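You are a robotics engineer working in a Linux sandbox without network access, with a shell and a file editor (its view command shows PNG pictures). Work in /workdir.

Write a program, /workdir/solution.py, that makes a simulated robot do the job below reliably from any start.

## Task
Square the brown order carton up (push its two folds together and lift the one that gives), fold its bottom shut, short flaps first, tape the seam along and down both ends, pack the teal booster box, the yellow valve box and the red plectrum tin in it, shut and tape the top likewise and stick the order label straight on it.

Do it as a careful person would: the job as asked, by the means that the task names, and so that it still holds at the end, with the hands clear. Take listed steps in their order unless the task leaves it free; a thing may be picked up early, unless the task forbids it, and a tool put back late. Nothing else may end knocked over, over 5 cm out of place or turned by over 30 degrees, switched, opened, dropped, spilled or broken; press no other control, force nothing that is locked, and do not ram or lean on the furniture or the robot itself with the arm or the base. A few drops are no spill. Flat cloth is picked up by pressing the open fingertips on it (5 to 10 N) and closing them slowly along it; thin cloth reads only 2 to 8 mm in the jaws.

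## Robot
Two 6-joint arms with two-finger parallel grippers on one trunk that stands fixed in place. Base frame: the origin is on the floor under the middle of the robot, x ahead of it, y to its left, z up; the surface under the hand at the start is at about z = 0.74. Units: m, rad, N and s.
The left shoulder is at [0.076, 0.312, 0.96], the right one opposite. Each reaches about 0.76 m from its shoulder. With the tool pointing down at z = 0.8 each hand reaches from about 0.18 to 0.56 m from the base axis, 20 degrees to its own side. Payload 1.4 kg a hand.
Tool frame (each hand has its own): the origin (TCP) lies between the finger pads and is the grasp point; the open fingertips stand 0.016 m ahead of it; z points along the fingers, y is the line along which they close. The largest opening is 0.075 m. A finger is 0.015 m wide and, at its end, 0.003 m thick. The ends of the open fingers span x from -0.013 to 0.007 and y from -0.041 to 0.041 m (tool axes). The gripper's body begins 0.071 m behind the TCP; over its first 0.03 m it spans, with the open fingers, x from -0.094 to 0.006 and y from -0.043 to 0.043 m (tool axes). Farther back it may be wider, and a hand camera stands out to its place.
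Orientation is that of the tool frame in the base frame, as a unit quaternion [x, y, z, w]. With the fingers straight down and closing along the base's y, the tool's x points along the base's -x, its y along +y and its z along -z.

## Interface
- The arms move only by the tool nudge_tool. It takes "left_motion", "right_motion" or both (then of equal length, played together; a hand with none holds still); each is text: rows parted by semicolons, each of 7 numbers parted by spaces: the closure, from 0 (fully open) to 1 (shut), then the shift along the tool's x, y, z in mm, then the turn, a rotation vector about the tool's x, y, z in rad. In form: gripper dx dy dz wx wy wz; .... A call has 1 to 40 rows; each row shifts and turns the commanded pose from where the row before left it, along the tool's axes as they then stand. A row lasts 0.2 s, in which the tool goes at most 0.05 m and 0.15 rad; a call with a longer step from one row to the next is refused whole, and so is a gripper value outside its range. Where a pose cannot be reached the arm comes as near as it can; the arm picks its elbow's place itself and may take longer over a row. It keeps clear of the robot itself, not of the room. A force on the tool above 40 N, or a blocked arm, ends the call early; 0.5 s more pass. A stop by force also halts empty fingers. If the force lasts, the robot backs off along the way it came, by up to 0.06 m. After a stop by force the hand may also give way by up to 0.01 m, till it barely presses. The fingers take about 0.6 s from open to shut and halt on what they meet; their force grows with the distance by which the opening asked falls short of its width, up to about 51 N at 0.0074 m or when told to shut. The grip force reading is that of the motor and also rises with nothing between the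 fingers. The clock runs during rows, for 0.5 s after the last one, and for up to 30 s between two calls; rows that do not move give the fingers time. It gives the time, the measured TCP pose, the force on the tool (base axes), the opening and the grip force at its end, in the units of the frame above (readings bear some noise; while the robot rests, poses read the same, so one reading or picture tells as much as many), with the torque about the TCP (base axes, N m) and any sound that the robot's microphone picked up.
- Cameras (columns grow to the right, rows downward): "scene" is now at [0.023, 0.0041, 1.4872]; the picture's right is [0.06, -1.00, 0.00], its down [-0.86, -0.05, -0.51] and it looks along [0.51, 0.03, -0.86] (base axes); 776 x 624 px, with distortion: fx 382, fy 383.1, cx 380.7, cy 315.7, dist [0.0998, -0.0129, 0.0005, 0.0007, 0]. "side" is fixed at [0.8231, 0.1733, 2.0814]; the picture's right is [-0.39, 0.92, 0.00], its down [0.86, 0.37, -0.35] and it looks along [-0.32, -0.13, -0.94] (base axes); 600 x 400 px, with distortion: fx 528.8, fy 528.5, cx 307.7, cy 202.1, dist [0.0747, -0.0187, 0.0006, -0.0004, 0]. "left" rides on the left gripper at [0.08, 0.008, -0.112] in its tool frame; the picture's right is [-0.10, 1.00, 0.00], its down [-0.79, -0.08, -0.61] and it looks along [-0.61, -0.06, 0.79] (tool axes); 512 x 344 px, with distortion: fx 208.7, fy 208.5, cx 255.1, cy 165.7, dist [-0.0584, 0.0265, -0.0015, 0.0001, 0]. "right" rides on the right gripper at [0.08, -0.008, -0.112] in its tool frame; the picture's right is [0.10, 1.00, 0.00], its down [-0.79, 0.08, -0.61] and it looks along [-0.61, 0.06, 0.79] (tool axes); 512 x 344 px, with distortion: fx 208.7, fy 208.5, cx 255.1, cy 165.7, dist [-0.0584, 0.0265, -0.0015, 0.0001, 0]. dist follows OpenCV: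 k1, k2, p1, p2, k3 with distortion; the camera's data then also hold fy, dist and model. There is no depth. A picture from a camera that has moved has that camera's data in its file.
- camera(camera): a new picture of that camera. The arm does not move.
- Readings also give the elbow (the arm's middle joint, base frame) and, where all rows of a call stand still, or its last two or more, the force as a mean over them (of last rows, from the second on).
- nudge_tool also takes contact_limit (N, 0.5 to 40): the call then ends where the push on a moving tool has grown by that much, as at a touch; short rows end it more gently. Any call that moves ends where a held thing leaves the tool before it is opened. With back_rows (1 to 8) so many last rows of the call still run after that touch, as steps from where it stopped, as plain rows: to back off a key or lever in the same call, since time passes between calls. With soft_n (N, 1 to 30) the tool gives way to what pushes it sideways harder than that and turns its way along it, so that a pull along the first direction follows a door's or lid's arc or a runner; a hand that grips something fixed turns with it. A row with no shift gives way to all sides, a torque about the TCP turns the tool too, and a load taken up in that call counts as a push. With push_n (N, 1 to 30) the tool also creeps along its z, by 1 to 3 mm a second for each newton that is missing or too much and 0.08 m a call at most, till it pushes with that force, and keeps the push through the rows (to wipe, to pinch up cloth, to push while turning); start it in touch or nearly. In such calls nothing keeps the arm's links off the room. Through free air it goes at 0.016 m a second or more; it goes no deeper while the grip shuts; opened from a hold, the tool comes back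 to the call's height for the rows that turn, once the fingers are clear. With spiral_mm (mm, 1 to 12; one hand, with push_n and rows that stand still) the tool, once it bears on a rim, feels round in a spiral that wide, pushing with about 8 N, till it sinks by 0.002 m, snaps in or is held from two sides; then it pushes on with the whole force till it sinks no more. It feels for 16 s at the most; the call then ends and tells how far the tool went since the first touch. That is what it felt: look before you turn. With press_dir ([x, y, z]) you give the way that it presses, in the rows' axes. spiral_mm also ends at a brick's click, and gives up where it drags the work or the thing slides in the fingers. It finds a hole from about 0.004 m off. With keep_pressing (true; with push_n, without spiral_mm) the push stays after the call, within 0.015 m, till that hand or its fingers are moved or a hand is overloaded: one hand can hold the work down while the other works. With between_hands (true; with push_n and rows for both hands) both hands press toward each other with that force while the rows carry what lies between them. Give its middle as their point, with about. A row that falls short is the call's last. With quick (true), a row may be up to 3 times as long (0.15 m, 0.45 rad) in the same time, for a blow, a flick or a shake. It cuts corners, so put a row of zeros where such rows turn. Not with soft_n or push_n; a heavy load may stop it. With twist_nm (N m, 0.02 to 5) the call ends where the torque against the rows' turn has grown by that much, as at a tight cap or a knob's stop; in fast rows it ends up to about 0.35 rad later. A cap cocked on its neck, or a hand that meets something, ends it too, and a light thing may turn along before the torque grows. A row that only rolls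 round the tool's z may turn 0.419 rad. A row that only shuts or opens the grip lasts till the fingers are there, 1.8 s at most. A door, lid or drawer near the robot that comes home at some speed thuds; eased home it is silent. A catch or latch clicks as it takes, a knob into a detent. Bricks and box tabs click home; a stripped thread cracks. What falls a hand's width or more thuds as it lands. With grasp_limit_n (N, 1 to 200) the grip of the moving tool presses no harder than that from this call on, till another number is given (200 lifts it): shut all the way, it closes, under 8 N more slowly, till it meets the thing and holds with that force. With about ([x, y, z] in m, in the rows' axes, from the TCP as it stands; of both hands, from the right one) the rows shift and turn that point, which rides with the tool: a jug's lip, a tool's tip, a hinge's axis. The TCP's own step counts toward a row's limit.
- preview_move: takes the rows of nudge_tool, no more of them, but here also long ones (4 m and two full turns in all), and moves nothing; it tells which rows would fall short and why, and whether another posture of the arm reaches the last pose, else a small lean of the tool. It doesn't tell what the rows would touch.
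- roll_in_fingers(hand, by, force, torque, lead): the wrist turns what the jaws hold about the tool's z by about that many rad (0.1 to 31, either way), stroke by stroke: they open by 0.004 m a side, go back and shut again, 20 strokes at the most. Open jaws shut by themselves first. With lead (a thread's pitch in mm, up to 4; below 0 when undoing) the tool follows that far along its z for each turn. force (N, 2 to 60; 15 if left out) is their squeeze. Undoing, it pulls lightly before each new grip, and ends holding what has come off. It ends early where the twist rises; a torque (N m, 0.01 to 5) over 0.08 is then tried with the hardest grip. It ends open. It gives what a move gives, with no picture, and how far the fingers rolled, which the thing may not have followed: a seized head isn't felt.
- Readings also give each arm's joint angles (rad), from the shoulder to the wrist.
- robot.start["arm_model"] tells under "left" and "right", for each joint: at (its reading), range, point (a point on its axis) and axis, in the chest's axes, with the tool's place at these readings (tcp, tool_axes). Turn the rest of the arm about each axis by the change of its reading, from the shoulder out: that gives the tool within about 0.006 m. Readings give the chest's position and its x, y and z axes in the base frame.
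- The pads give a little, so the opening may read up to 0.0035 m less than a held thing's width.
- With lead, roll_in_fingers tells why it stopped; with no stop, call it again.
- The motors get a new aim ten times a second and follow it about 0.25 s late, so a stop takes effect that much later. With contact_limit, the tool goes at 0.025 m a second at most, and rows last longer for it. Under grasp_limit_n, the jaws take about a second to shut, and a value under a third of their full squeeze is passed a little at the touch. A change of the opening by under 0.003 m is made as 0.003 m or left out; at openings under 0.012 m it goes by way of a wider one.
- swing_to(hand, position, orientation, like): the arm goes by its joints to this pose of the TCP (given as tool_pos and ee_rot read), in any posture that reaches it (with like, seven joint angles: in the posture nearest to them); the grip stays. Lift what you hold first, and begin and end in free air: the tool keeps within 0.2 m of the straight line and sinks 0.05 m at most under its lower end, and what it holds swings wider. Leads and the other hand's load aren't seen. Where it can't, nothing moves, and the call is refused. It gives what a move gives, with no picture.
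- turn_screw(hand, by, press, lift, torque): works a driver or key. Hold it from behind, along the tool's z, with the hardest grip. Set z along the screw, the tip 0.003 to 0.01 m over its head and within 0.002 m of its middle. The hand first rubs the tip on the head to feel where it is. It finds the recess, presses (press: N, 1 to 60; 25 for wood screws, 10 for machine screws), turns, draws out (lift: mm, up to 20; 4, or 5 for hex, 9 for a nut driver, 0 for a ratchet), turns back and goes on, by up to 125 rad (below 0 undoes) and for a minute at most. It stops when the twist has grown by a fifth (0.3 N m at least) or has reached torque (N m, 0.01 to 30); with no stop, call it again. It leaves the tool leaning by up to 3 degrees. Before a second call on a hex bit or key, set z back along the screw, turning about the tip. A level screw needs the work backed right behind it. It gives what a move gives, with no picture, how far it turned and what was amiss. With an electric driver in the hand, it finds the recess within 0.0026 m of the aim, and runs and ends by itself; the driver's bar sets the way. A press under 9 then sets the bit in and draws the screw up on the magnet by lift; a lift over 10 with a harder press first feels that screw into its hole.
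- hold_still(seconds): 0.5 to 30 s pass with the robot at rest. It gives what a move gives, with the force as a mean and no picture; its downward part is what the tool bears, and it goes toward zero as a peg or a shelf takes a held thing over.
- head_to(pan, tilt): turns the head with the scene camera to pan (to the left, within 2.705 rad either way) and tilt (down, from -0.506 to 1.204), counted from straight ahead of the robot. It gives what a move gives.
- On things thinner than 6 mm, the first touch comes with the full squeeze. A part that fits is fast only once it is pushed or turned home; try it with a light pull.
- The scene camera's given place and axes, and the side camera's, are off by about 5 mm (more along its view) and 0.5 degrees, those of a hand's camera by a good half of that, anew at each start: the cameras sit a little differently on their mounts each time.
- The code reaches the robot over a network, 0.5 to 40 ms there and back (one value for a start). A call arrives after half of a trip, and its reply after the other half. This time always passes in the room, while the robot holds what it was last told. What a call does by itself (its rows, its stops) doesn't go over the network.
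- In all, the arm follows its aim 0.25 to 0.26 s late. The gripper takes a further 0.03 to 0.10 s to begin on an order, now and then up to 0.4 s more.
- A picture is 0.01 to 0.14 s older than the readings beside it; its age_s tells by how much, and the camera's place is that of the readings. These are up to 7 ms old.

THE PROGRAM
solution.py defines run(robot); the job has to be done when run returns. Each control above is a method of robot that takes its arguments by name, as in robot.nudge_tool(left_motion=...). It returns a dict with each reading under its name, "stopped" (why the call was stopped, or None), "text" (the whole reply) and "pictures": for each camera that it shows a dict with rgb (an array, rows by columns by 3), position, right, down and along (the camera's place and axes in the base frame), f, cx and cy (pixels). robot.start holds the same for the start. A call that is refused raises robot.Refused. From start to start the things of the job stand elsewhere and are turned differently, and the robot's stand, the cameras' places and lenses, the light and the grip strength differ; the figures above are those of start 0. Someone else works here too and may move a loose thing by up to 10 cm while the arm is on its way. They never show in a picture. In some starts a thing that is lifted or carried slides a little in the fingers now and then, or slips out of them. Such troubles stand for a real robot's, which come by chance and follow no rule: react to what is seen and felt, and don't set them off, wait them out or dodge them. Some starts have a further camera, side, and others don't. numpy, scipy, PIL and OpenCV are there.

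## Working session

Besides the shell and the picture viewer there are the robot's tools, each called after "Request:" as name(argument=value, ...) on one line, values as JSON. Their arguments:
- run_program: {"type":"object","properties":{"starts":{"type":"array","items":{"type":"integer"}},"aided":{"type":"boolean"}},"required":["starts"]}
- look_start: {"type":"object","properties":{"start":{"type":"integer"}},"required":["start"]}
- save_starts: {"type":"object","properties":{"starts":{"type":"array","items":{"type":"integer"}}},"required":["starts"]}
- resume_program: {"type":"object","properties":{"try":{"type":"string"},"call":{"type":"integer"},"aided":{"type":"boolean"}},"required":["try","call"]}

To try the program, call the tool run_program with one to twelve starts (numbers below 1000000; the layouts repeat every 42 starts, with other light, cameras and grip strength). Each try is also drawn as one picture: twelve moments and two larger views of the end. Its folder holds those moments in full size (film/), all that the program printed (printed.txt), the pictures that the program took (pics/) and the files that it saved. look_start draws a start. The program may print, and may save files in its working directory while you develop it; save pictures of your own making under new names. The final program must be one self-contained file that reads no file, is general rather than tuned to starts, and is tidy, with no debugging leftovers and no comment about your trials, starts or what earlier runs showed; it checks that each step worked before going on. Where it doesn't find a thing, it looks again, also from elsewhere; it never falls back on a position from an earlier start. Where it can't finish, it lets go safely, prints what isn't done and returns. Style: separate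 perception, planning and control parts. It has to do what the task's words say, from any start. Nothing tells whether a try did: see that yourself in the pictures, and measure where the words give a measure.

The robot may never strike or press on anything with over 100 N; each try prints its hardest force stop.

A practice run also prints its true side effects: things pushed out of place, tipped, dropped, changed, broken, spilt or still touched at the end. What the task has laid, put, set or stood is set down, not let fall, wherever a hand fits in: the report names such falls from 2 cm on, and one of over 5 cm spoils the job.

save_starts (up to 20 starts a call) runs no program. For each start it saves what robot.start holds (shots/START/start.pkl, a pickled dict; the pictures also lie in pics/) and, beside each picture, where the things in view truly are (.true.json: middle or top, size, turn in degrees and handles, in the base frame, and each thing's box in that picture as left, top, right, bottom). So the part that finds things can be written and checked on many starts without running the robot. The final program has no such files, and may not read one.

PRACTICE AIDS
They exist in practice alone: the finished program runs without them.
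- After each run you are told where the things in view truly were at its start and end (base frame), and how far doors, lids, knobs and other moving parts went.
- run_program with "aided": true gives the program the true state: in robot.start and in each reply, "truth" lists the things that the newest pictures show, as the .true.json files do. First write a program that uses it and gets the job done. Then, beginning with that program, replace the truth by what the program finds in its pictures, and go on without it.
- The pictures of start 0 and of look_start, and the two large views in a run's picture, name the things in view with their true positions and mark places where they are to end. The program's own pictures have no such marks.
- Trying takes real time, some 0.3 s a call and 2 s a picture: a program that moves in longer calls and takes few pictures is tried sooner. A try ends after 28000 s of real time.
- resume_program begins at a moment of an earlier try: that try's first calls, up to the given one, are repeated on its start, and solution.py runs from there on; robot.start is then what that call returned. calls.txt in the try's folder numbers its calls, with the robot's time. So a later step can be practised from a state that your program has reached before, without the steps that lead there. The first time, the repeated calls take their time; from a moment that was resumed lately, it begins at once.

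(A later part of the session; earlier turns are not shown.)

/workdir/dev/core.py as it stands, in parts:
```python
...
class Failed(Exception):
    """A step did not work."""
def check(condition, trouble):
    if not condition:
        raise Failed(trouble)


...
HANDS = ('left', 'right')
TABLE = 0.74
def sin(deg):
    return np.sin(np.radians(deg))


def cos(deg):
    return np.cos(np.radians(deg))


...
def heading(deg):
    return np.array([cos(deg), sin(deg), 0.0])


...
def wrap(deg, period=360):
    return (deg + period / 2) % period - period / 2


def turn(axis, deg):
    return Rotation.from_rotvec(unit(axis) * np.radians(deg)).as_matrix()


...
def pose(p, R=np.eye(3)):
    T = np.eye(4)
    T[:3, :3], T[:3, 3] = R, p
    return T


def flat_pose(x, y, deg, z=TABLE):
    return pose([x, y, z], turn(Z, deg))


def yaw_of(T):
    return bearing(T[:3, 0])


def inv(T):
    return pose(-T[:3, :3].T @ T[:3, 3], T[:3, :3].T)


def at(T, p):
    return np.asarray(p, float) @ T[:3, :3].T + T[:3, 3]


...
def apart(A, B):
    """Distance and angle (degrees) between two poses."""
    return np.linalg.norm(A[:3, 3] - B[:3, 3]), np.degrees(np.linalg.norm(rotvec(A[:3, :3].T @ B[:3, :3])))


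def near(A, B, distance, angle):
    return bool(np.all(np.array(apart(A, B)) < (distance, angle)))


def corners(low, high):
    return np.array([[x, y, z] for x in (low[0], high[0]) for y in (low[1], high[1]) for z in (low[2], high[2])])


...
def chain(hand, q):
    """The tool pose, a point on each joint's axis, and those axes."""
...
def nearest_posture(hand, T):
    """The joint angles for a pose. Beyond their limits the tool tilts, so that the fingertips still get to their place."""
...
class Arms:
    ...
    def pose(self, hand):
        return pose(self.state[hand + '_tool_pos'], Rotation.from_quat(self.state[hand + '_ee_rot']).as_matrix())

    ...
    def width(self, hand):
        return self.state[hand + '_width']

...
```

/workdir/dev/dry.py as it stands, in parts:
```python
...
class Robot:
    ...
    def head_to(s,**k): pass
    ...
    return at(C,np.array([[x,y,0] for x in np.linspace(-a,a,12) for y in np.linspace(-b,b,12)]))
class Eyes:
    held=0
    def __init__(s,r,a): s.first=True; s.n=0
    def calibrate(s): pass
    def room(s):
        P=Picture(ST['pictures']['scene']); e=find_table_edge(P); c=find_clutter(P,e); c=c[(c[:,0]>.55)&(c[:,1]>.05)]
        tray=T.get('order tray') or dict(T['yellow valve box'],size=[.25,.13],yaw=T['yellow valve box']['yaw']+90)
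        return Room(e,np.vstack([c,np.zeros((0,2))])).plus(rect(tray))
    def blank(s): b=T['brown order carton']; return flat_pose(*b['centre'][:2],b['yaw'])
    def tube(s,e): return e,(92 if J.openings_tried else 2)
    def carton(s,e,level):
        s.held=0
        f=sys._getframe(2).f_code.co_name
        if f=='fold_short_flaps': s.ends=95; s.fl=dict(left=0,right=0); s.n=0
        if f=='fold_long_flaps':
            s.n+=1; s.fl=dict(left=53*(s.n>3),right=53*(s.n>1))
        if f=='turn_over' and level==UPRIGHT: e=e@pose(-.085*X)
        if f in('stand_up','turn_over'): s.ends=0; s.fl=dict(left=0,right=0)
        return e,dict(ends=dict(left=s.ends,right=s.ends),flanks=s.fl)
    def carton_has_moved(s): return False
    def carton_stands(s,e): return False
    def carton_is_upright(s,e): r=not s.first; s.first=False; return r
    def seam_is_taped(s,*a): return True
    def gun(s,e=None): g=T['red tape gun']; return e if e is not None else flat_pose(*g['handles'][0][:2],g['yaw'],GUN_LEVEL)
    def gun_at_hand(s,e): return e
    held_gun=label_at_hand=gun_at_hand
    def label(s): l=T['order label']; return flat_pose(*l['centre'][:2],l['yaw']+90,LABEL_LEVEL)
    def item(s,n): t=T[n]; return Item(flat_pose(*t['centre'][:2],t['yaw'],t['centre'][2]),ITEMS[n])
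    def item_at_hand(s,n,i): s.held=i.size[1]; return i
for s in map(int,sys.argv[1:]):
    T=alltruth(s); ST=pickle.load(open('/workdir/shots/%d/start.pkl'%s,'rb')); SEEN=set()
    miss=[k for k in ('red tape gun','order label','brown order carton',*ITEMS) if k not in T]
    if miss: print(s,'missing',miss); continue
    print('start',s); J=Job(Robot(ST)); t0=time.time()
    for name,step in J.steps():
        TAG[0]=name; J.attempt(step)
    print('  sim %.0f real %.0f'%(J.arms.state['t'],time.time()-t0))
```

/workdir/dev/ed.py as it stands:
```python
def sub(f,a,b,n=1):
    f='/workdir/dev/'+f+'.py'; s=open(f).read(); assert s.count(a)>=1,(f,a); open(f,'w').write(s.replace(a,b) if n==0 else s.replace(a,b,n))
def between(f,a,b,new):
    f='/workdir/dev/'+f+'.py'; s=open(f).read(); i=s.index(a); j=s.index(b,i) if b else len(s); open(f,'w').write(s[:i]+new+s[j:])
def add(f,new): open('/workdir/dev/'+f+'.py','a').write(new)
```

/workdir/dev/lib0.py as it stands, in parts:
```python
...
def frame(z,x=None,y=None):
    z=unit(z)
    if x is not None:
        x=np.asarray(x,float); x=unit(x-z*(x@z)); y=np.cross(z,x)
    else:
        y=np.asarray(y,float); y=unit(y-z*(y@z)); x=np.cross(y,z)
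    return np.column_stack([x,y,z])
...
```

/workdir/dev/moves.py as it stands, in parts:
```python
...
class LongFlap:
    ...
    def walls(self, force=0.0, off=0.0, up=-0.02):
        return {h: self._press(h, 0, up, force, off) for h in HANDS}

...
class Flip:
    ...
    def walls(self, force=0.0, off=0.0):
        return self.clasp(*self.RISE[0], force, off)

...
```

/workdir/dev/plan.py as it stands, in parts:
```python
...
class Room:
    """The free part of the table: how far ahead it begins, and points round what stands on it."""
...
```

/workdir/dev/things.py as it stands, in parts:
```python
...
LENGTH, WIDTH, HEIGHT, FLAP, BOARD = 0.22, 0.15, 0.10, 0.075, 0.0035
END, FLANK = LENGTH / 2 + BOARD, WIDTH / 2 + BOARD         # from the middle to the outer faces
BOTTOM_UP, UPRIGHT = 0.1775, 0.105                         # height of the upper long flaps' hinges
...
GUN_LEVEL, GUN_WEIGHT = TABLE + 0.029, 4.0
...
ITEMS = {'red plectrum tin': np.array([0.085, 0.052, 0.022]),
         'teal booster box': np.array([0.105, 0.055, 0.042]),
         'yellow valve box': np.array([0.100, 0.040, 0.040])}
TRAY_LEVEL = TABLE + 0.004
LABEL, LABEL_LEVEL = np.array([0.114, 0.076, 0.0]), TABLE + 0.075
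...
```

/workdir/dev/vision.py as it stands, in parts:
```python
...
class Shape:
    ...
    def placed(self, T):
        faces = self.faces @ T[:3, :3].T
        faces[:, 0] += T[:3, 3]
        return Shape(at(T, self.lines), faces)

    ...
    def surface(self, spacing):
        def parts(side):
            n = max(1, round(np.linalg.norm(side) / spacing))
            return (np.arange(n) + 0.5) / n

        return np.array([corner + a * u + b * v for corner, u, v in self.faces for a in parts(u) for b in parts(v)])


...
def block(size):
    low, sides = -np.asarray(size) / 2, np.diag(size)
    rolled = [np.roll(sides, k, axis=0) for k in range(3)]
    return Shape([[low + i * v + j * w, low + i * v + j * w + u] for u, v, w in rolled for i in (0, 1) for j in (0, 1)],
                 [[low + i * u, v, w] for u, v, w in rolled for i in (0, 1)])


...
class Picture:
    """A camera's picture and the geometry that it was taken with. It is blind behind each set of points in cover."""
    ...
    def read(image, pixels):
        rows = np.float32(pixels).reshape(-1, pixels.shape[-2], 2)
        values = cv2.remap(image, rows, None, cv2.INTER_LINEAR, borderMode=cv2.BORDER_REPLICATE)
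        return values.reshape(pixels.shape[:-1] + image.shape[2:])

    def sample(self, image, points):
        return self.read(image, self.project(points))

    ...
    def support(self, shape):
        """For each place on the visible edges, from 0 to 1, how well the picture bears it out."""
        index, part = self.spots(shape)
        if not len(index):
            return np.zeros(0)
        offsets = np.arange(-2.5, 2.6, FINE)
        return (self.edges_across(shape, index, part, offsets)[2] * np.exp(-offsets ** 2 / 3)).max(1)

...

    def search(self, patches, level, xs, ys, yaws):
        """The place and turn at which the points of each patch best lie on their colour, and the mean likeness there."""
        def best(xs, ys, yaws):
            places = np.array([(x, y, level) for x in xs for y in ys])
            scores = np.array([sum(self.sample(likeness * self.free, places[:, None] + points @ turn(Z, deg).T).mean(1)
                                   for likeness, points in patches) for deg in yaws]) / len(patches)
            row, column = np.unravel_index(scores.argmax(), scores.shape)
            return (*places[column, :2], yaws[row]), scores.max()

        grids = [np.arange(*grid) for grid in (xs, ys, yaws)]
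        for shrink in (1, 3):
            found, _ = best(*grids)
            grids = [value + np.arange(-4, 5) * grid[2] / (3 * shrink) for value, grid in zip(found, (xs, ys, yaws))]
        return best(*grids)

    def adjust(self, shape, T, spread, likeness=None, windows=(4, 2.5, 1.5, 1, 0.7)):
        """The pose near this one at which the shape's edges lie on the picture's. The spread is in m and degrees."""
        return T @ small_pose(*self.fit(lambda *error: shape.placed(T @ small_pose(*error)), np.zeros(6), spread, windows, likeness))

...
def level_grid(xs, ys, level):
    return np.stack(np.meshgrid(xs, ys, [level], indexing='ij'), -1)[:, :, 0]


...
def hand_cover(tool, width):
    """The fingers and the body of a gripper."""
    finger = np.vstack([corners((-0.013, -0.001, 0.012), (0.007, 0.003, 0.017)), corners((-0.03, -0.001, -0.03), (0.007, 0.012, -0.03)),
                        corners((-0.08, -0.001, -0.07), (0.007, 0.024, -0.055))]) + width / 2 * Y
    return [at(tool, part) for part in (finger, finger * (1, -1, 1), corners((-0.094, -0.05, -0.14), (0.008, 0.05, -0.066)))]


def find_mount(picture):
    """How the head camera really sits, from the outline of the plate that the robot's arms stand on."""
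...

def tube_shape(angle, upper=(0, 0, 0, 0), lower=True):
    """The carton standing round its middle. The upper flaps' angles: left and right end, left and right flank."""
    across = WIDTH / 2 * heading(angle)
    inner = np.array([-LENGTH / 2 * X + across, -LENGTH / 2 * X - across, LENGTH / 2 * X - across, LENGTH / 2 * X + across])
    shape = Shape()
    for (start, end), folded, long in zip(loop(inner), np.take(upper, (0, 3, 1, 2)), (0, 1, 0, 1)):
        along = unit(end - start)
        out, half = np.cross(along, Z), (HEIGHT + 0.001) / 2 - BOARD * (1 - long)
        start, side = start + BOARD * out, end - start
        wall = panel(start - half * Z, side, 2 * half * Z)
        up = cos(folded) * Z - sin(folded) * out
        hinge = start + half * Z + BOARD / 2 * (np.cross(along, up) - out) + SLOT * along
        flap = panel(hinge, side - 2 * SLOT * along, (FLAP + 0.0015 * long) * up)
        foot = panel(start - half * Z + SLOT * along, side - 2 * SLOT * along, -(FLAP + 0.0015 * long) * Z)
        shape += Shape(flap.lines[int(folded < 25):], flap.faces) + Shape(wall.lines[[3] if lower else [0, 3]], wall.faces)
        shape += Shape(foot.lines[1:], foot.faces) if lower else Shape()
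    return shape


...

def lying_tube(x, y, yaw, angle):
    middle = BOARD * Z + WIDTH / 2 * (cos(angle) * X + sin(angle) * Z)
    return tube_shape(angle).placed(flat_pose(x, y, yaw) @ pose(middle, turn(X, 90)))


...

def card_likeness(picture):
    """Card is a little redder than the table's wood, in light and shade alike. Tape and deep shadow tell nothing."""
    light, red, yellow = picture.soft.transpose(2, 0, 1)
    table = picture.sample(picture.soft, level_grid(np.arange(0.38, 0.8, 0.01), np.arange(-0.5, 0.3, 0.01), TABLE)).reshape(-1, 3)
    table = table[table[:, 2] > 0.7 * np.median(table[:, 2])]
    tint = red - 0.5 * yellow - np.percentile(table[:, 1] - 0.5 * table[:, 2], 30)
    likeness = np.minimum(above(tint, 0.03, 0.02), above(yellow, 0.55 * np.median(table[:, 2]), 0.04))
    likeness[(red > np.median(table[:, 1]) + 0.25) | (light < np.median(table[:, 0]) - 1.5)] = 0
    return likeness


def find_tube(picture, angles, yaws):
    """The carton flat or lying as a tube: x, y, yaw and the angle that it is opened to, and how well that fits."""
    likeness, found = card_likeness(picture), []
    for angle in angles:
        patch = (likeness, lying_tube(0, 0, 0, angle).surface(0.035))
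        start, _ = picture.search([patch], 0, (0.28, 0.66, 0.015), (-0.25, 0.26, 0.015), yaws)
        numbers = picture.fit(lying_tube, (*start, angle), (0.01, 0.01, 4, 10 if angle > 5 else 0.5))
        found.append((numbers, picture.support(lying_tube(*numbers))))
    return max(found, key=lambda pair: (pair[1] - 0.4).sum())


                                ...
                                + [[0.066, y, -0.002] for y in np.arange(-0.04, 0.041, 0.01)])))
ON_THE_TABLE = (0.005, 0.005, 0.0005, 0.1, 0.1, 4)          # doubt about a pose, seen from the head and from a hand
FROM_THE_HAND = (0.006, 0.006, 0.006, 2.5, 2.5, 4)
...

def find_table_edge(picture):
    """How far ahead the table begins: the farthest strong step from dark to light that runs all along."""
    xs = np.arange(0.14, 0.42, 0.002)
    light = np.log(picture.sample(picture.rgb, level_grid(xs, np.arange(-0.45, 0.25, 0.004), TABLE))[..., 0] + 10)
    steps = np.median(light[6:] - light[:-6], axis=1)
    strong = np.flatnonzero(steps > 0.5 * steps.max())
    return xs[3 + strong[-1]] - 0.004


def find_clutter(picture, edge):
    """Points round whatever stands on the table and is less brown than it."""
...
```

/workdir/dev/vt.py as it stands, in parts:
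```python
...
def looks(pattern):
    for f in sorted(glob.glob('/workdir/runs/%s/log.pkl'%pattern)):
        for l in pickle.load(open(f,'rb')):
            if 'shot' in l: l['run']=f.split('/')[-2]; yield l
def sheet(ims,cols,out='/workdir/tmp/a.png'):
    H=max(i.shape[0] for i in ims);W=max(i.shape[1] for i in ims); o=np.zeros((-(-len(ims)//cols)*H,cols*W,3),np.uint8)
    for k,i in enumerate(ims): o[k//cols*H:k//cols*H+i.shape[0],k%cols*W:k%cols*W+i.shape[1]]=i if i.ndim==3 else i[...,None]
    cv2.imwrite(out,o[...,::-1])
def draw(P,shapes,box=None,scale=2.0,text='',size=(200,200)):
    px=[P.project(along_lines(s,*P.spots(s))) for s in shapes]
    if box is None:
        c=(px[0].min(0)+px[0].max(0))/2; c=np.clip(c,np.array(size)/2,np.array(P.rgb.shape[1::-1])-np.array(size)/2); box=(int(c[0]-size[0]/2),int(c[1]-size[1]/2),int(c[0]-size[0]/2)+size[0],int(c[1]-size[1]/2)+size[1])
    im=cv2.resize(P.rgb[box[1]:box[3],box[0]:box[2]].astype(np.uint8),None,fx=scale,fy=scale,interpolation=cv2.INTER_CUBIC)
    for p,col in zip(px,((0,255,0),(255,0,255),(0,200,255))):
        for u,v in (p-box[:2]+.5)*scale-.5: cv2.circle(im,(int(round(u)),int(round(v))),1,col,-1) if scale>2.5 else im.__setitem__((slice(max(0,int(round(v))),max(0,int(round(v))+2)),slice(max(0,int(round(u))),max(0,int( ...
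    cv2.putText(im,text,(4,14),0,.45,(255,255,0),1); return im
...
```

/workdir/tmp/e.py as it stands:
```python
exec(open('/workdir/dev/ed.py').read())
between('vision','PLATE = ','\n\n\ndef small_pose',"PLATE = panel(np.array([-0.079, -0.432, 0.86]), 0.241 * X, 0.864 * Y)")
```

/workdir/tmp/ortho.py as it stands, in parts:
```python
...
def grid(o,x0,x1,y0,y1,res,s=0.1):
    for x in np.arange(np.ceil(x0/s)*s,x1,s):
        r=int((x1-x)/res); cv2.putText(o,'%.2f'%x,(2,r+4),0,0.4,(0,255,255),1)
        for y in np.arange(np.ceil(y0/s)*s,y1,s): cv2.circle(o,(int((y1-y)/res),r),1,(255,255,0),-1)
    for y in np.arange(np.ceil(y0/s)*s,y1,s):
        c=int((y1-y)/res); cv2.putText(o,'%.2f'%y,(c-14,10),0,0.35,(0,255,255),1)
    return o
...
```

View /workdir/tmp/b.png

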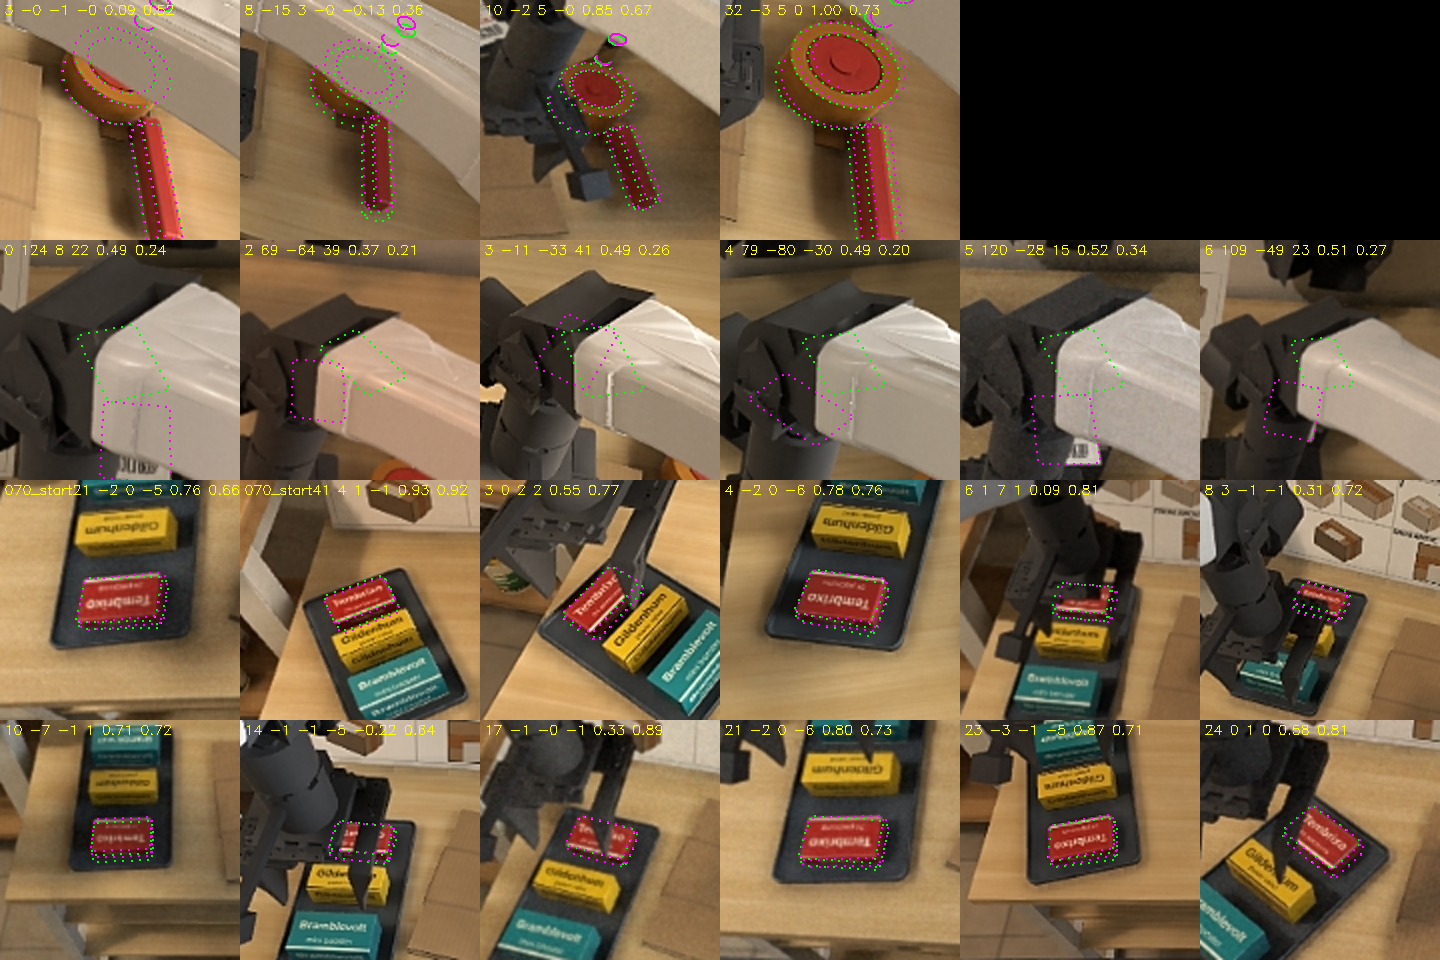

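```bash
cd /workdir; python3 - <<'E'
exec(open('/workdir/dev/ed.py').read())
between('vision','    def search(self','    def adjust','''    def evidence(self, shape):
        return (self.support(shape) - 0.4).sum()

    def share(self, likeness, points):
        """The mean likeness at those of the points that are in view."""
        free = self.sample(self.free, points)
        check(free.mean() > 0.2, 'the thing is out of view')
        return np.average(self.sample(likeness, points), weights=free)

    def search(self, patches, level, xs, ys, yaws):
        """The pose in which the points of each patch lie best on their likeness."""
        patches = [(likeness * self.free, points) for likeness, points in patches]
        grids = [np.arange(*grid) for grid in (xs, ys, yaws)]
        for shrink in (3, 9, None):
            places = level_grid(*grids[:2], level).reshape(-1, 3)
            scores = np.array([sum(self.sample(likeness, places[:, None] + points @ turn(Z, deg).T).mean(1)
                                   for likeness, points in patches) for deg in grids[2]])
            row, column = np.unravel_index(scores.argmax(), scores.shape)
            found = (*places[column, :2], grids[2][row])
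            if not shrink:
                return flat_pose(*found, level)
            grids = [value + np.arange(-4, 5) * grid[2] / shrink for value, grid in zip(found, (xs, ys, yaws))]

''')
between('vision','def lying_tube(','def card_likeness','''def lying_tube(angle):
    return tube_shape(angle).placed(pose(BOARD * Z + WIDTH / 2 * (cos(angle) * X + sin(angle) * Z), turn(X, 90)))


def standing_carton(level, flaps, angle=90):
    return tube_shape(angle, flaps, level == BOTTOM_UP).placed(pose((level - (HEIGHT + 0.001) / 2) * Z))


''')
between('vision','def find_tube(','GUN = (','''Sighting = collections.namedtuple('Sighting', 'pose shape angles evidence support')


def fit_carton(picture, shape_of, T, angle, doubt):
    """The shape depends on the angle between the walls."""
    x, y, yaw, angle = picture.fit(lambda x, y, yaw, angle: shape_of(angle).placed(flat_pose(x, y, yaw)),
                                   (*T[:2, 3], yaw_of(T), angle), (0.01, 0.01, 4, doubt))
    T, shape = flat_pose(x, y, yaw), shape_of(angle)
    return Sighting(T, shape, angle, picture.evidence(shape.placed(T)), picture.support(shape.placed(T)).mean())


def best_sighting(sightings):
    return max(sightings, key=lambda sighting: sighting.evidence)


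def search_carton(picture, likeness, shape, yaws):
    return picture.search([(likeness, shape.surface(0.035))], TABLE, (0.26, 0.66, 0.015), (-0.27, 0.28, 0.015), yaws)


def find_tube(picture, yaws):
    """The carton flat or lying as a tube, with the angle that it is opened to."""
    likeness = card_likeness(picture)
    return best_sighting(fit_carton(picture, lying_tube, search_carton(picture, likeness, lying_tube(angle), yaws), angle, doubt)
                         for angle, doubt in ((2, 0.5), (20, 10), (45, 10), (70, 10), (92, 10)))


def find_carton(picture, level, yaws):
    """The standing carton, with the angles of its upper flaps."""
    likeness, found = card_likeness(picture), []

    def fit(flaps, T):
        return fit_carton(picture, functools.partial(standing_carton, level, flaps), T, 90, 2)._replace(angles=flaps)

    for flaps in ((0, 0, 0, 0), (93, 93, 0, 0), (93, 93, 0, 54), (93, 93, 54, 54), (93, 93, 90, 90)):
        found.append(fit(np.array(flaps), search_carton(picture, likeness, standing_carton(level, flaps), yaws)))
    best = best_sighting(found)
    for _ in range(2):
        flaps = best.angles
        for k in (3, 2, 1, 0):
            options = [np.where(np.arange(4) == k, angle, flaps) for angle in range(-9, 110 if k < 2 else 91, 3)]
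            flaps = max(options, key=lambda option: picture.evidence(standing_carton(level, option).placed(best.pose))
                        - 4 * (abs(option[k] - flaps[k]) > 12))
        best = fit(flaps, best.pose)
    return best


''')
between('vision','ON_THE_TABLE = ','def find_table_edge','''FROM_THE_HEAD = (0.005, 0.005, 0.0005, 0.1, 0.1, 4)         # doubt about the pose of a thing that lies level
FROM_THE_HAND = (0.006, 0.006, 0.006, 2.5, 2.5, 4)
ANYWHERE = ((0.2, 0.85, 0.012), (-0.6, 0.48, 0.012))


def around(T, distance=0.03, angle=15):
    """Search ranges round a pose."""
    return *[(v - distance, v + distance + 0.001, distance / 6) for v in T[:2, 3]], (yaw_of(T) - angle, yaw_of(T) + angle + 1, angle / 3)


def find_coloured(picture, shape, tops, outline, level, ranges, doubt):
    """The pose of a thing, first by the colours of its top, then by its outline."""
    patches = [(picture.colour(name), points) for name, points in tops]
    T = picture.adjust(shape, picture.search(patches, level, *ranges), doubt, picture.colour(*outline))
    match = np.mean([picture.share(likeness, at(T, points)) for likeness, points in patches])
    note(match)
    check(match > 0.4, 'the thing is not there')
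    return flat_pose(*T[:2, 3], yaw_of(T), T[2, 3])


def find_gun(picture, ranges, doubt):
    return find_coloured(picture, GUN, GUN_TOPS, ('red', 'orange'), GUN_LEVEL, ranges, doubt)


def find_label(picture, ranges, doubt):
    return find_coloured(picture, LABEL_SHAPE, LABEL_TOPS, ('white',), LABEL_LEVEL, ranges, doubt)


def find_item(picture, name, ranges, doubt):
    colour, shape = name.split()[0], block(ITEMS[name])
    return find_coloured(picture, shape, [(colour, shape.surface(0.014))], (colour, 'white'), TRAY_LEVEL + ITEMS[name][2] / 2, ranges, doubt)


''')
sub('vision','''def tube_shape(''','''def arm_cover(hand, tool, width):
    joints, cube = chain(hand, nearest_posture(hand, tool))[1], corners(-0.045 * np.ones(3), 0.045 * np.ones(3))
    links = [np.vstack([a + cube, b + cube]) for a, b in zip(joints, [*joints[1:5], at(tool, (-0.044, 0, -0.12))])]
    return links + hand_cover(tool, width) + [at(tool, corners((0, -0.02, -0.135), (0.1, 0.02, -0.09)))]


def tube_shape(''')
open('/workdir/dev/eyes.py','w').write('''

class Eyes:
    """Takes pictures and finds the things in them."""
    TILT = 1.13

    def __init__(self, robot, arms):
        self.robot, self.arms = robot, arms
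        self.mount, self.last = np.eye(4), None

    def _shot(self, camera):
        return self.robot.camera(camera=camera)['pictures'][camera]

    def _head(self, pan=0.0, tilt=TILT):
        self.robot.head_to(pan=pan, tilt=tilt)

    def look(self, camera='scene', cover=()):
        if camera in HANDS:
            return Picture(self._shot(camera), cover=hand_cover(self.arms.pose(camera), self.arms.width(camera)))
        arms = [part for hand in HANDS for part in arm_cover(hand, self.arms.pose(hand), self.arms.width(hand))]
        return Picture(self._shot(camera), self.mount if camera == 'scene' else np.eye(4), [*arms, *cover])

    def _views(self, cover):
        yield self.look(cover=cover)
        for pan in (0.35, -0.35):
            self._head(pan, 0.95)
            picture = self.look(cover=cover)
            self._head()
            yield picture
        with contextlib.suppress(self.robot.Refused, KeyError):
            yield self.look('side', cover)

    def _find(self, what, finder, cover=()):
        """Looks again, and from elsewhere, for as long as the finder fails."""
        for picture in self._views(cover):
            with contextlib.suppress(Failed):
                return finder(picture)
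        raise Failed('the %s is not to be seen' % what)

    def calibrate(self):
        self._head()
        self.mount = find_mount(Picture(self._shot('scene')))

    def room(self):
        picture = self.look()
        edge = find_table_edge(picture)
        return Room(edge, find_clutter(picture, edge))

    # ---------------------------------------------------------------- the carton
    def _carton(self, finder, yaw):
        def sure(picture):
            for spread in (32, 88):
                found = finder(picture, (yaw - spread, yaw + spread + 1, 8))
                if found.support > 0.6:
                    return found
            raise Failed('no carton fits')

        self.last = self._find('carton', sure)
        return self.last

    def tube(self, yaw=-90):
        """The lying carton's pose, and the angle that it is opened to."""
        found = self._carton(find_tube, yaw)
        return found.pose, found.angles

    def carton(self, level, yaw):
        """The standing carton's pose, and the angles of its upper flaps."""
        found = self._carton(lambda picture, yaws: find_carton(picture, level, yaws), yaw)
        return found.pose, {'ends': dict(zip(HANDS, found.angles[:2])), 'flanks': dict(zip(HANDS, found.angles[2:]))}

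    def carton_stands(self):
        picture, yaws = self.look(), (-138, -41, 8)
        return find_carton(picture, BOTTOM_UP, yaws).evidence > find_tube(picture, yaws).evidence

    def carton_is_upright(self, yaw):
        picture, yaws = self.look(), (yaw - 48, yaw + 49, 8)
        upright, other = (find_carton(picture, level, yaws) for level in (UPRIGHT, BOTTOM_UP))
        return upright.evidence > other.evidence and upright.support > 0.6 and max(upright.angles) < 45

    def carton_has_moved(self):
        """Since it was last found, as far as the arms let it be seen."""
        picture, (T, shape, *_) = self.look(), self.last
        found = picture.search([(card_likeness(picture), shape.surface(0.035))], TABLE, *around(T, 0.11, 30))
        with contextlib.suppress(Failed):
            found = picture.adjust(shape, found, (0.01, 0.01, 0.0005, 0.1, 0.1, 4))
        note(apart(found, T), picture.evidence(shape.placed(found)), picture.evidence(shape.placed(T)))
        return not near(found, T, 0.012, 5) and picture.evidence(shape.placed(found)) > picture.evidence(shape.placed(T)) + 12

    def seam_is_taped(self, C, level):
        """Tape is yellower than the card beside it. The head sees the top and the near end."""
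        picture = self.look()
        top = [(s, level + BOARD / 2) for s in np.arange(-0.1, 0.101, 0.01)] + [(-END, level - down) for down in (0.012, 0.022, 0.032)]
        yellow = picture.sample(picture.soft[..., 2], at(C, [[(s, aside, z) for aside in (-0.055, -0.007, 0.007, 0.055)] for s, z in top]))
        taped = yellow[:, 1:3].min(1) > yellow[:, [0, 3]].min(1) + 0.12
        note((yellow[:, 1:3].min(1) - yellow[:, [0, 3]].min(1)).round(2))
        return taped[:-3].mean() > 0.8 and taped[-3:].mean() > 0.5

    # ---------------------------------------------------------------- the tape gun
    def gun(self):
        return self._find('tape gun', lambda picture: find_gun(picture, (*ANYWHERE, (-180, 180, 10)), FROM_THE_HEAD))

    def gun_at_hand(self, expected):
        return find_gun(self.look('right'), around(expected), FROM_THE_HAND)

    def held_gun(self, expected):
        picture = Picture(self._shot('scene'), self.mount)
        found = picture.adjust(GUN, expected, (0.008, 0.008, 0.008, 3, 3, 3), picture.colour('red', 'orange'), (6, 4, 2.5, 1.5, 1, 0.7))
        note(picture.support(GUN.placed(found)).mean())
        check(picture.support(GUN.placed(found)).mean() > 0.45, 'the tape gun is not held as it should be')
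        return found

    # ---------------------------------------------------------------- the items
    def item(self, name, gun):
        """The gun is left out, for its red."""
        cover = [at(gun, corners((-0.07, -0.03, -0.03), (0.19, 0.09, 0.03)))]
        return self._find(name, lambda picture: find_item(picture, name, (*ANYWHERE, (-90, 90, 15)), FROM_THE_HEAD), cover)

    def item_at_hand(self, name, expected):
        return find_item(self.look('left'), name, around(expected), FROM_THE_HAND)

    def item_is_inside(self, name, C):
        picture, cell = self.look('left'), 0.005
        floor = at(C, level_grid(np.arange(-0.1, 0.1, cell), np.arange(-0.065, 0.066, cell), 0.035))
        area = (picture.sample(picture.colour(name.split()[0]) * picture.free, floor) > 0).sum() * cell ** 2
        note(area / ITEMS[name][:2].prod())
        return area > 0.15 * ITEMS[name][:2].prod()

    # ---------------------------------------------------------------- the label
    def label(self):
        return self._find('order label', lambda picture: find_label(picture, (*ANYWHERE, (-70, 71, 10)), FROM_THE_HEAD))

    def label_at_hand(self, expected):
        return find_label(self.look('right'), around(expected, 0.024, 12), FROM_THE_HAND)

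    def label_is_gone(self, label):
        picture = self.look('right')
        note(picture.share(picture.colour('white'), at(label, LABEL_SHAPE.surface(0.01))))
        return picture.share(picture.colour('white'), at(label, LABEL_SHAPE.surface(0.01))) < 0

    def label_on(self, C):
        """Its pose in the carton's frame."""
        level = TABLE + UPRIGHT + BOARD / 2
        return inv(C) @ self._find('label on the carton', lambda picture: find_coloured(
            picture, LABEL_SHAPE, LABEL_TOPS[:1], ('white',), level, around(C, 0.07, 45), FROM_THE_HEAD))
''')
E
cat >> dev/vt.py <<'E'
NOTES=[]
def note(*a): NOTES.append(a)
E
cat > tmp/v7.py <<'E'
exec(open('/workdir/dev/vt.py').read())
ims=[]; M={}; last=None
for l in looks(sys.argv[1]):
    if l['shot']['rgb'].shape[0]<600: continue
    if l['run'] not in M: M[l['run']]=find_mount(Picture(l['shot'])); known={}
    T=l['truth']; known.update(l.get('known',{})); known.update({k:v['now'] for k,v in T.items() if 'now' in v}); c=T.get('C')
    if not c or (l['run'],l['t'])==last or l.get('what','carton') not in('carton','tube','blank'): continue
    last=(l['run'],l['t']); P=Picture(l['shot'],M[l['run']]); t0=time.time()
    if c['tilt']<10:
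        f=find_tube(P,(-122,-57,8)); t1=time.time()-t0; o=find_carton(P,BOTTOM_UP,(-138,-41,8))
        print(l['run'],l['tag'][:12],l['t'],((f.pose[:2,3]-c['centre'][:2])*1000).round(1),'%.1f'%(yaw_of(f.pose)-c['yaw']),'a %.0f/%s'%(f.angles,known.get('C left wall')),'sup %.2f ev %.0f other %.2f %.0f'%(f.support,f.evidence,o.support,o.evidence),'%.1fs'%t1)
    elif c['tilt']>80:
        level=BOTTOM_UP if c['centre'][2]>.83 else UPRIGHT; end='bottom' if level==BOTTOM_UP else 'top'
        yaw=c['yaw']; fl=[known.get('C %s %s flap'%(w,end),0) for w in ('left','right','back','front')]
        flip=abs(wrap(yaw+45))>90
        if flip: yaw=wrap(yaw+180); fl=[fl[1],fl[0],fl[3],fl[2]]
        a=known.get('C left wall',90); mid=np.array(c['centre'])+(1 if level==BOTTOM_UP else -1)*(.075*heading(c['yaw']+(a if level==BOTTOM_UP else 180-a))+.0018*heading(c['yaw']+90))
        if level==UPRIGHT: mid=np.array(c['centre'])+.075*heading(c['yaw']-a)+.0018*heading(c['yaw']-90); fl=[fl[0],fl[1],fl[3],fl[2]]
        f=find_carton(P,level,(yaw-33,yaw+30,8)); t1=time.time()-t0
        o=find_tube(P,(-138,-41,8)) if l['tag'][:1]=='2' else find_carton(P,BOTTOM_UP+UPRIGHT-level if False else (UPRIGHT if level==BOTTOM_UP else BOTTOM_UP),(yaw-33,yaw+30,8))
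        print(l['run'],l['tag'][:12],l['t'],((f.pose[:2,3]-mid[:2])*1000).round(1),'%.1f'%(yaw_of(f.pose)-yaw),f.angles,np.array(fl),'sup %.2f ev %.0f other %.2f %.0f'%(f.support,f.evidence,o.support,o.evidence),'%.1fs'%t1)
    else: continue
    ims.append(draw(P,[f.shape.placed(f.pose)],scale=1.9,text='%s %.0f'%(l['run'],l['t']),size=(200,200)))
pickle.dump(ims,open('/workdir/tmp/ims.pkl','wb')); sheet(ims[:16],4)
E
python3 tmp/v7.py '066_start21' > tmp/o1.txt & python3 tmp/v7.py '066_start3*' > tmp/o2.txt; wait; cat tmp/o1.txt tmp/o2.txt
```

```text
066_start21 0:survey 3.9 [0.7 0.7] 0.3 a 2/None sup 0.78 ev 70 other 0.46 13 1.2s
066_start21 1:straighten 19.9 [-0.1 -0.7] -0.2 a 3/None sup 0.77 ev 67 other 0.45 12 0.8s
066_start21 2:square_up 67.5 [0.2 4.9] 0.3 a 90/92.0 sup 0.84 ev 100 other 0.54 35 0.8s
066_start21 3:stand_up 92.0 [2.7 0.1] -0.3 [ 0  0 -3  0] [ 0.  -0.   0.   0.1] sup 0.84 ev 113 other 0.58 36 1.8s
066_start21 4:fold_short 120.0 [2.4 1.8] 0.6 [105  84  -6   0] [97.4 -0.   0.   0.1] sup 0.80 ev 88 other 0.49 17 1.7s
066_start21 5:fold_long_ 139.7 [3.3 1.8] -0.6 [ 84 102  -3   0] [97.3 -0.  -6.9  0.1] sup 0.77 ev 87 other 0.59 42 1.9s
066_start21 5:fold_long_ 177.5 [-0.9  0.2] -0.3 [93 96 30 54] [97.3 -0.  -3.7  0.1] sup 0.72 ev 86 other 0.42 3 2.7s
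066_start21 5:fold_long_ 216.2 [0.6 2.1] 0.5 [96 99 54 48] [97.2 -0.  53.1  0.1] sup 0.77 ev 90 other 0.68 55 2.5s
066_start21 6:tape 235.1 [0.4 2.1] 0.5 [96 99 54 48] [97.2 -0.  53.1  0.1] sup 0.76 ev 89 other 0.66 52 2.0s
066_start21 6:tape 317.5 [-2.2  1.3] 0.5 [108  90  66  75] [97.2 -0.  53.1  0.1] sup 0.68 ev 67 other 0.58 31 2.1s
066_start21 7:turn_over 349.4 [1.6 1. ] -0.2 [0 0 3 0] [ 0.  -0.   0.7  0. ] sup 0.80 ev 81 other 0.69 90 1.6s
066_start21 8:pack 366.3 [-0.   2.3] -0.2 [3 0 3 0] [ 0.  -0.   0.7  0. ] sup 0.80 ev 81 other 0.73 98 2.1s
066_start21 8:pack 382.8 [1.5 1.6] -0.3 [0 0 3 0] [ 0.  -0.   0.7  0. ] sup 0.80 ev 80 other 0.72 96 2.0s
066_start21 8:pack 399.5 [0.7 2. ] -0.1 [0 0 3 0] [ 0.  -0.   0.7  0. ] sup 0.79 ev 78 other 0.72 94 1.7s
066_start21 8:pack 426.9 [0.7 1.9] -0.2 [0 0 3 0] [ 0.  -0.   0.7  0. ] sup 0.81 ev 83 other 0.74 108 2.0s
066_start21 8:pack 457.3 [0.4 2.3] 0.3 [0 0 3 0] [ 0.  -0.   0.7  0. ] sup 0.78 ev 78 other 0.74 103 1.4s
066_start21 8:pack 486.2 [ 0.8 -0.5] -0.7 [0 0 6 3] [ 0. -0.  6.  0.] sup 0.80 ev 80 other 0.70 76 1.5s
066_start21 9:fold_short 508.5 [1.5 0.1] -0.3 [3 0 9 0] [ 0. -0.  6.  1.] sup 0.82 ev 85 other 0.70 75 1.6s
066_start21 9:fold_short 527.9 [ 1. -1.] -0.5 [0 0 9 0] [ 0.  -0.   6.   1.2] sup 0.83 ev 87 other 0.69 75 1.6s
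066_start21 9:fold_short 546.8 [1.1 0.4] -0.2 [0 3 9 0] [ 0.  -0.   6.   1.2] sup 0.82 ev 86 other 0.69 76 1.3s
066_start21 9:fold_short 580.0 [ 1.5 -0.6] -0.6 [0 0 9 0] [ 1.5 -0.8  6.   1.2] sup 0.80 ev 81 other 0.69 74 1.3s
066_start21 10:fold_long 598.3 [1. 1.] -0.2 [3 3 9 0] [ 1.3 -0.8  6.3  1.2] sup 0.80 ev 77 other 0.66 77 1.3s
066_start21 10:fold_long 639.9 [-1.2  1.5] -0.1 [6 0 9 0] [ 1.3 -0.8  7.6  1.2] sup 0.75 ev 69 other 0.64 72 1.4s
066_start21 10:fold_long 680.3 [-0.4  1.3] 0.4 [ 3 -3 60  0] [ 1.3 -0.8 57.4  1.2] sup 0.81 ev 79 other 0.57 37 1.3s
066_start3 0:survey 5.4 [-0.2  0.2] 0.4 a 2/None sup 0.82 ev 69 other 0.40 -0 1.2s
066_start3 2:square_up 52.0 [5.2 3.5] -1.7 a 2/2.0 sup 0.71 ev 54 other 0.37 -6 1.2s
066_start33 0:survey 4.6 [-2.5  4. ] -0.9 a 5/None sup 0.75 ev 61 other 0.36 -8 0.8s
066_start33 1:straighten 21.0 [-0.4  0.5] 0.2 a 3/None sup 0.78 ev 58 other 0.33 -15 1.2s
066_start33 2:square_up 67.7 [ 2.4 36. ] -0.3 a 78/92.2 sup 0.74 ev 67 other 0.54 26 1.2s
066_start33 3:stand_up 90.0 [ 4.5 -1.6] -0.8 [ 0  0  0 -3] [ 0.  -0.   0.   0.1] sup 0.85 ev 95 other 0.57 31 2.3s
066_start33 4:fold_short 122.0 [ 2.2 -1.2] -0.1 [105 102  -3   0] [97.8 96.8  0.   0.1] sup 0.83 ev 73 other 0.46 12 2.0s
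066_start33 5:fold_long_ 143.0 [-0.6  0.7] -0.2 [96 99 -3  0] [97.8 96.8  0.  -0. ] sup 0.80 ev 82 other 0.66 44 1.6s
066_start33 5:fold_long_ 160.3 [1.2 0.2] -0.6 [96 99 -3 -3] [97.6 96.8  0.  -1.1] sup 0.79 ev 80 other 0.67 45 1.6s
066_start33 5:fold_long_ 197.8 [0.2 0.7] 0.3 [96 96  0 54] [97.6 96.8  0.  53.1] sup 0.70 ev 64 other 0.57 27 1.6s
066_start33 5:fold_long_ 235.6 [-0.6  0.8] 0.2 [96 99 54 54] [97.6 96.8  0.  52.8] sup 0.71 ev 64 other 0.55 26 2.2s
066_start33 6:tape 255.0 [-0.3  0.8] 0.3 [96 99 54 54] [97.6 96.8  0.  52.8] sup 0.71 ev 65 other 0.55 26 2.0s
066_start33 6:tape 333.4 [0.6 0.8] -0.2 [99 96 90 90] [97.6 96.8  0.  90.4] sup 0.65 ev 48 other 0.58 30 2.4s
066_start33 7:turn_over 367.5 [101.7  24.5] -26.3 [ 0 45 -6 -3] [96.  96.8  0.  90.2] sup 0.33 ev -16 other 0.38 -3 2.6s
```

```bash
cd /workdir; cat > tmp/v8.py <<'E'
exec(open('/workdir/dev/vt.py').read())
ims=[]
for run,t in (('066_start33',67.7),('066_start21',177.5),('066_start21',317.5),('066_start21',680.3)):
    L=list(looks(run)); M=find_mount(Picture(L[0]['shot'])); l=[l for l in L if l['t']==t][0]; P=Picture(l['shot'],M)
    f=find_tube(P,(-122,-57,8)) if t<70 else find_carton(P,BOTTOM_UP if t<400 else UPRIGHT,(-63,0,8))
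    ims.append(draw(P,[f.shape.placed(f.pose)],scale=2.2,size=(170,190)))
    P.rgb=np.dstack([(card_likeness(P)+1)*120]*3); ims.append(draw(P,[f.shape.placed(f.pose)],scale=2.2,size=(170,190)))
sheet(ims,4)
E
python3 tmp/v8.py
```

```text
(no output)
```

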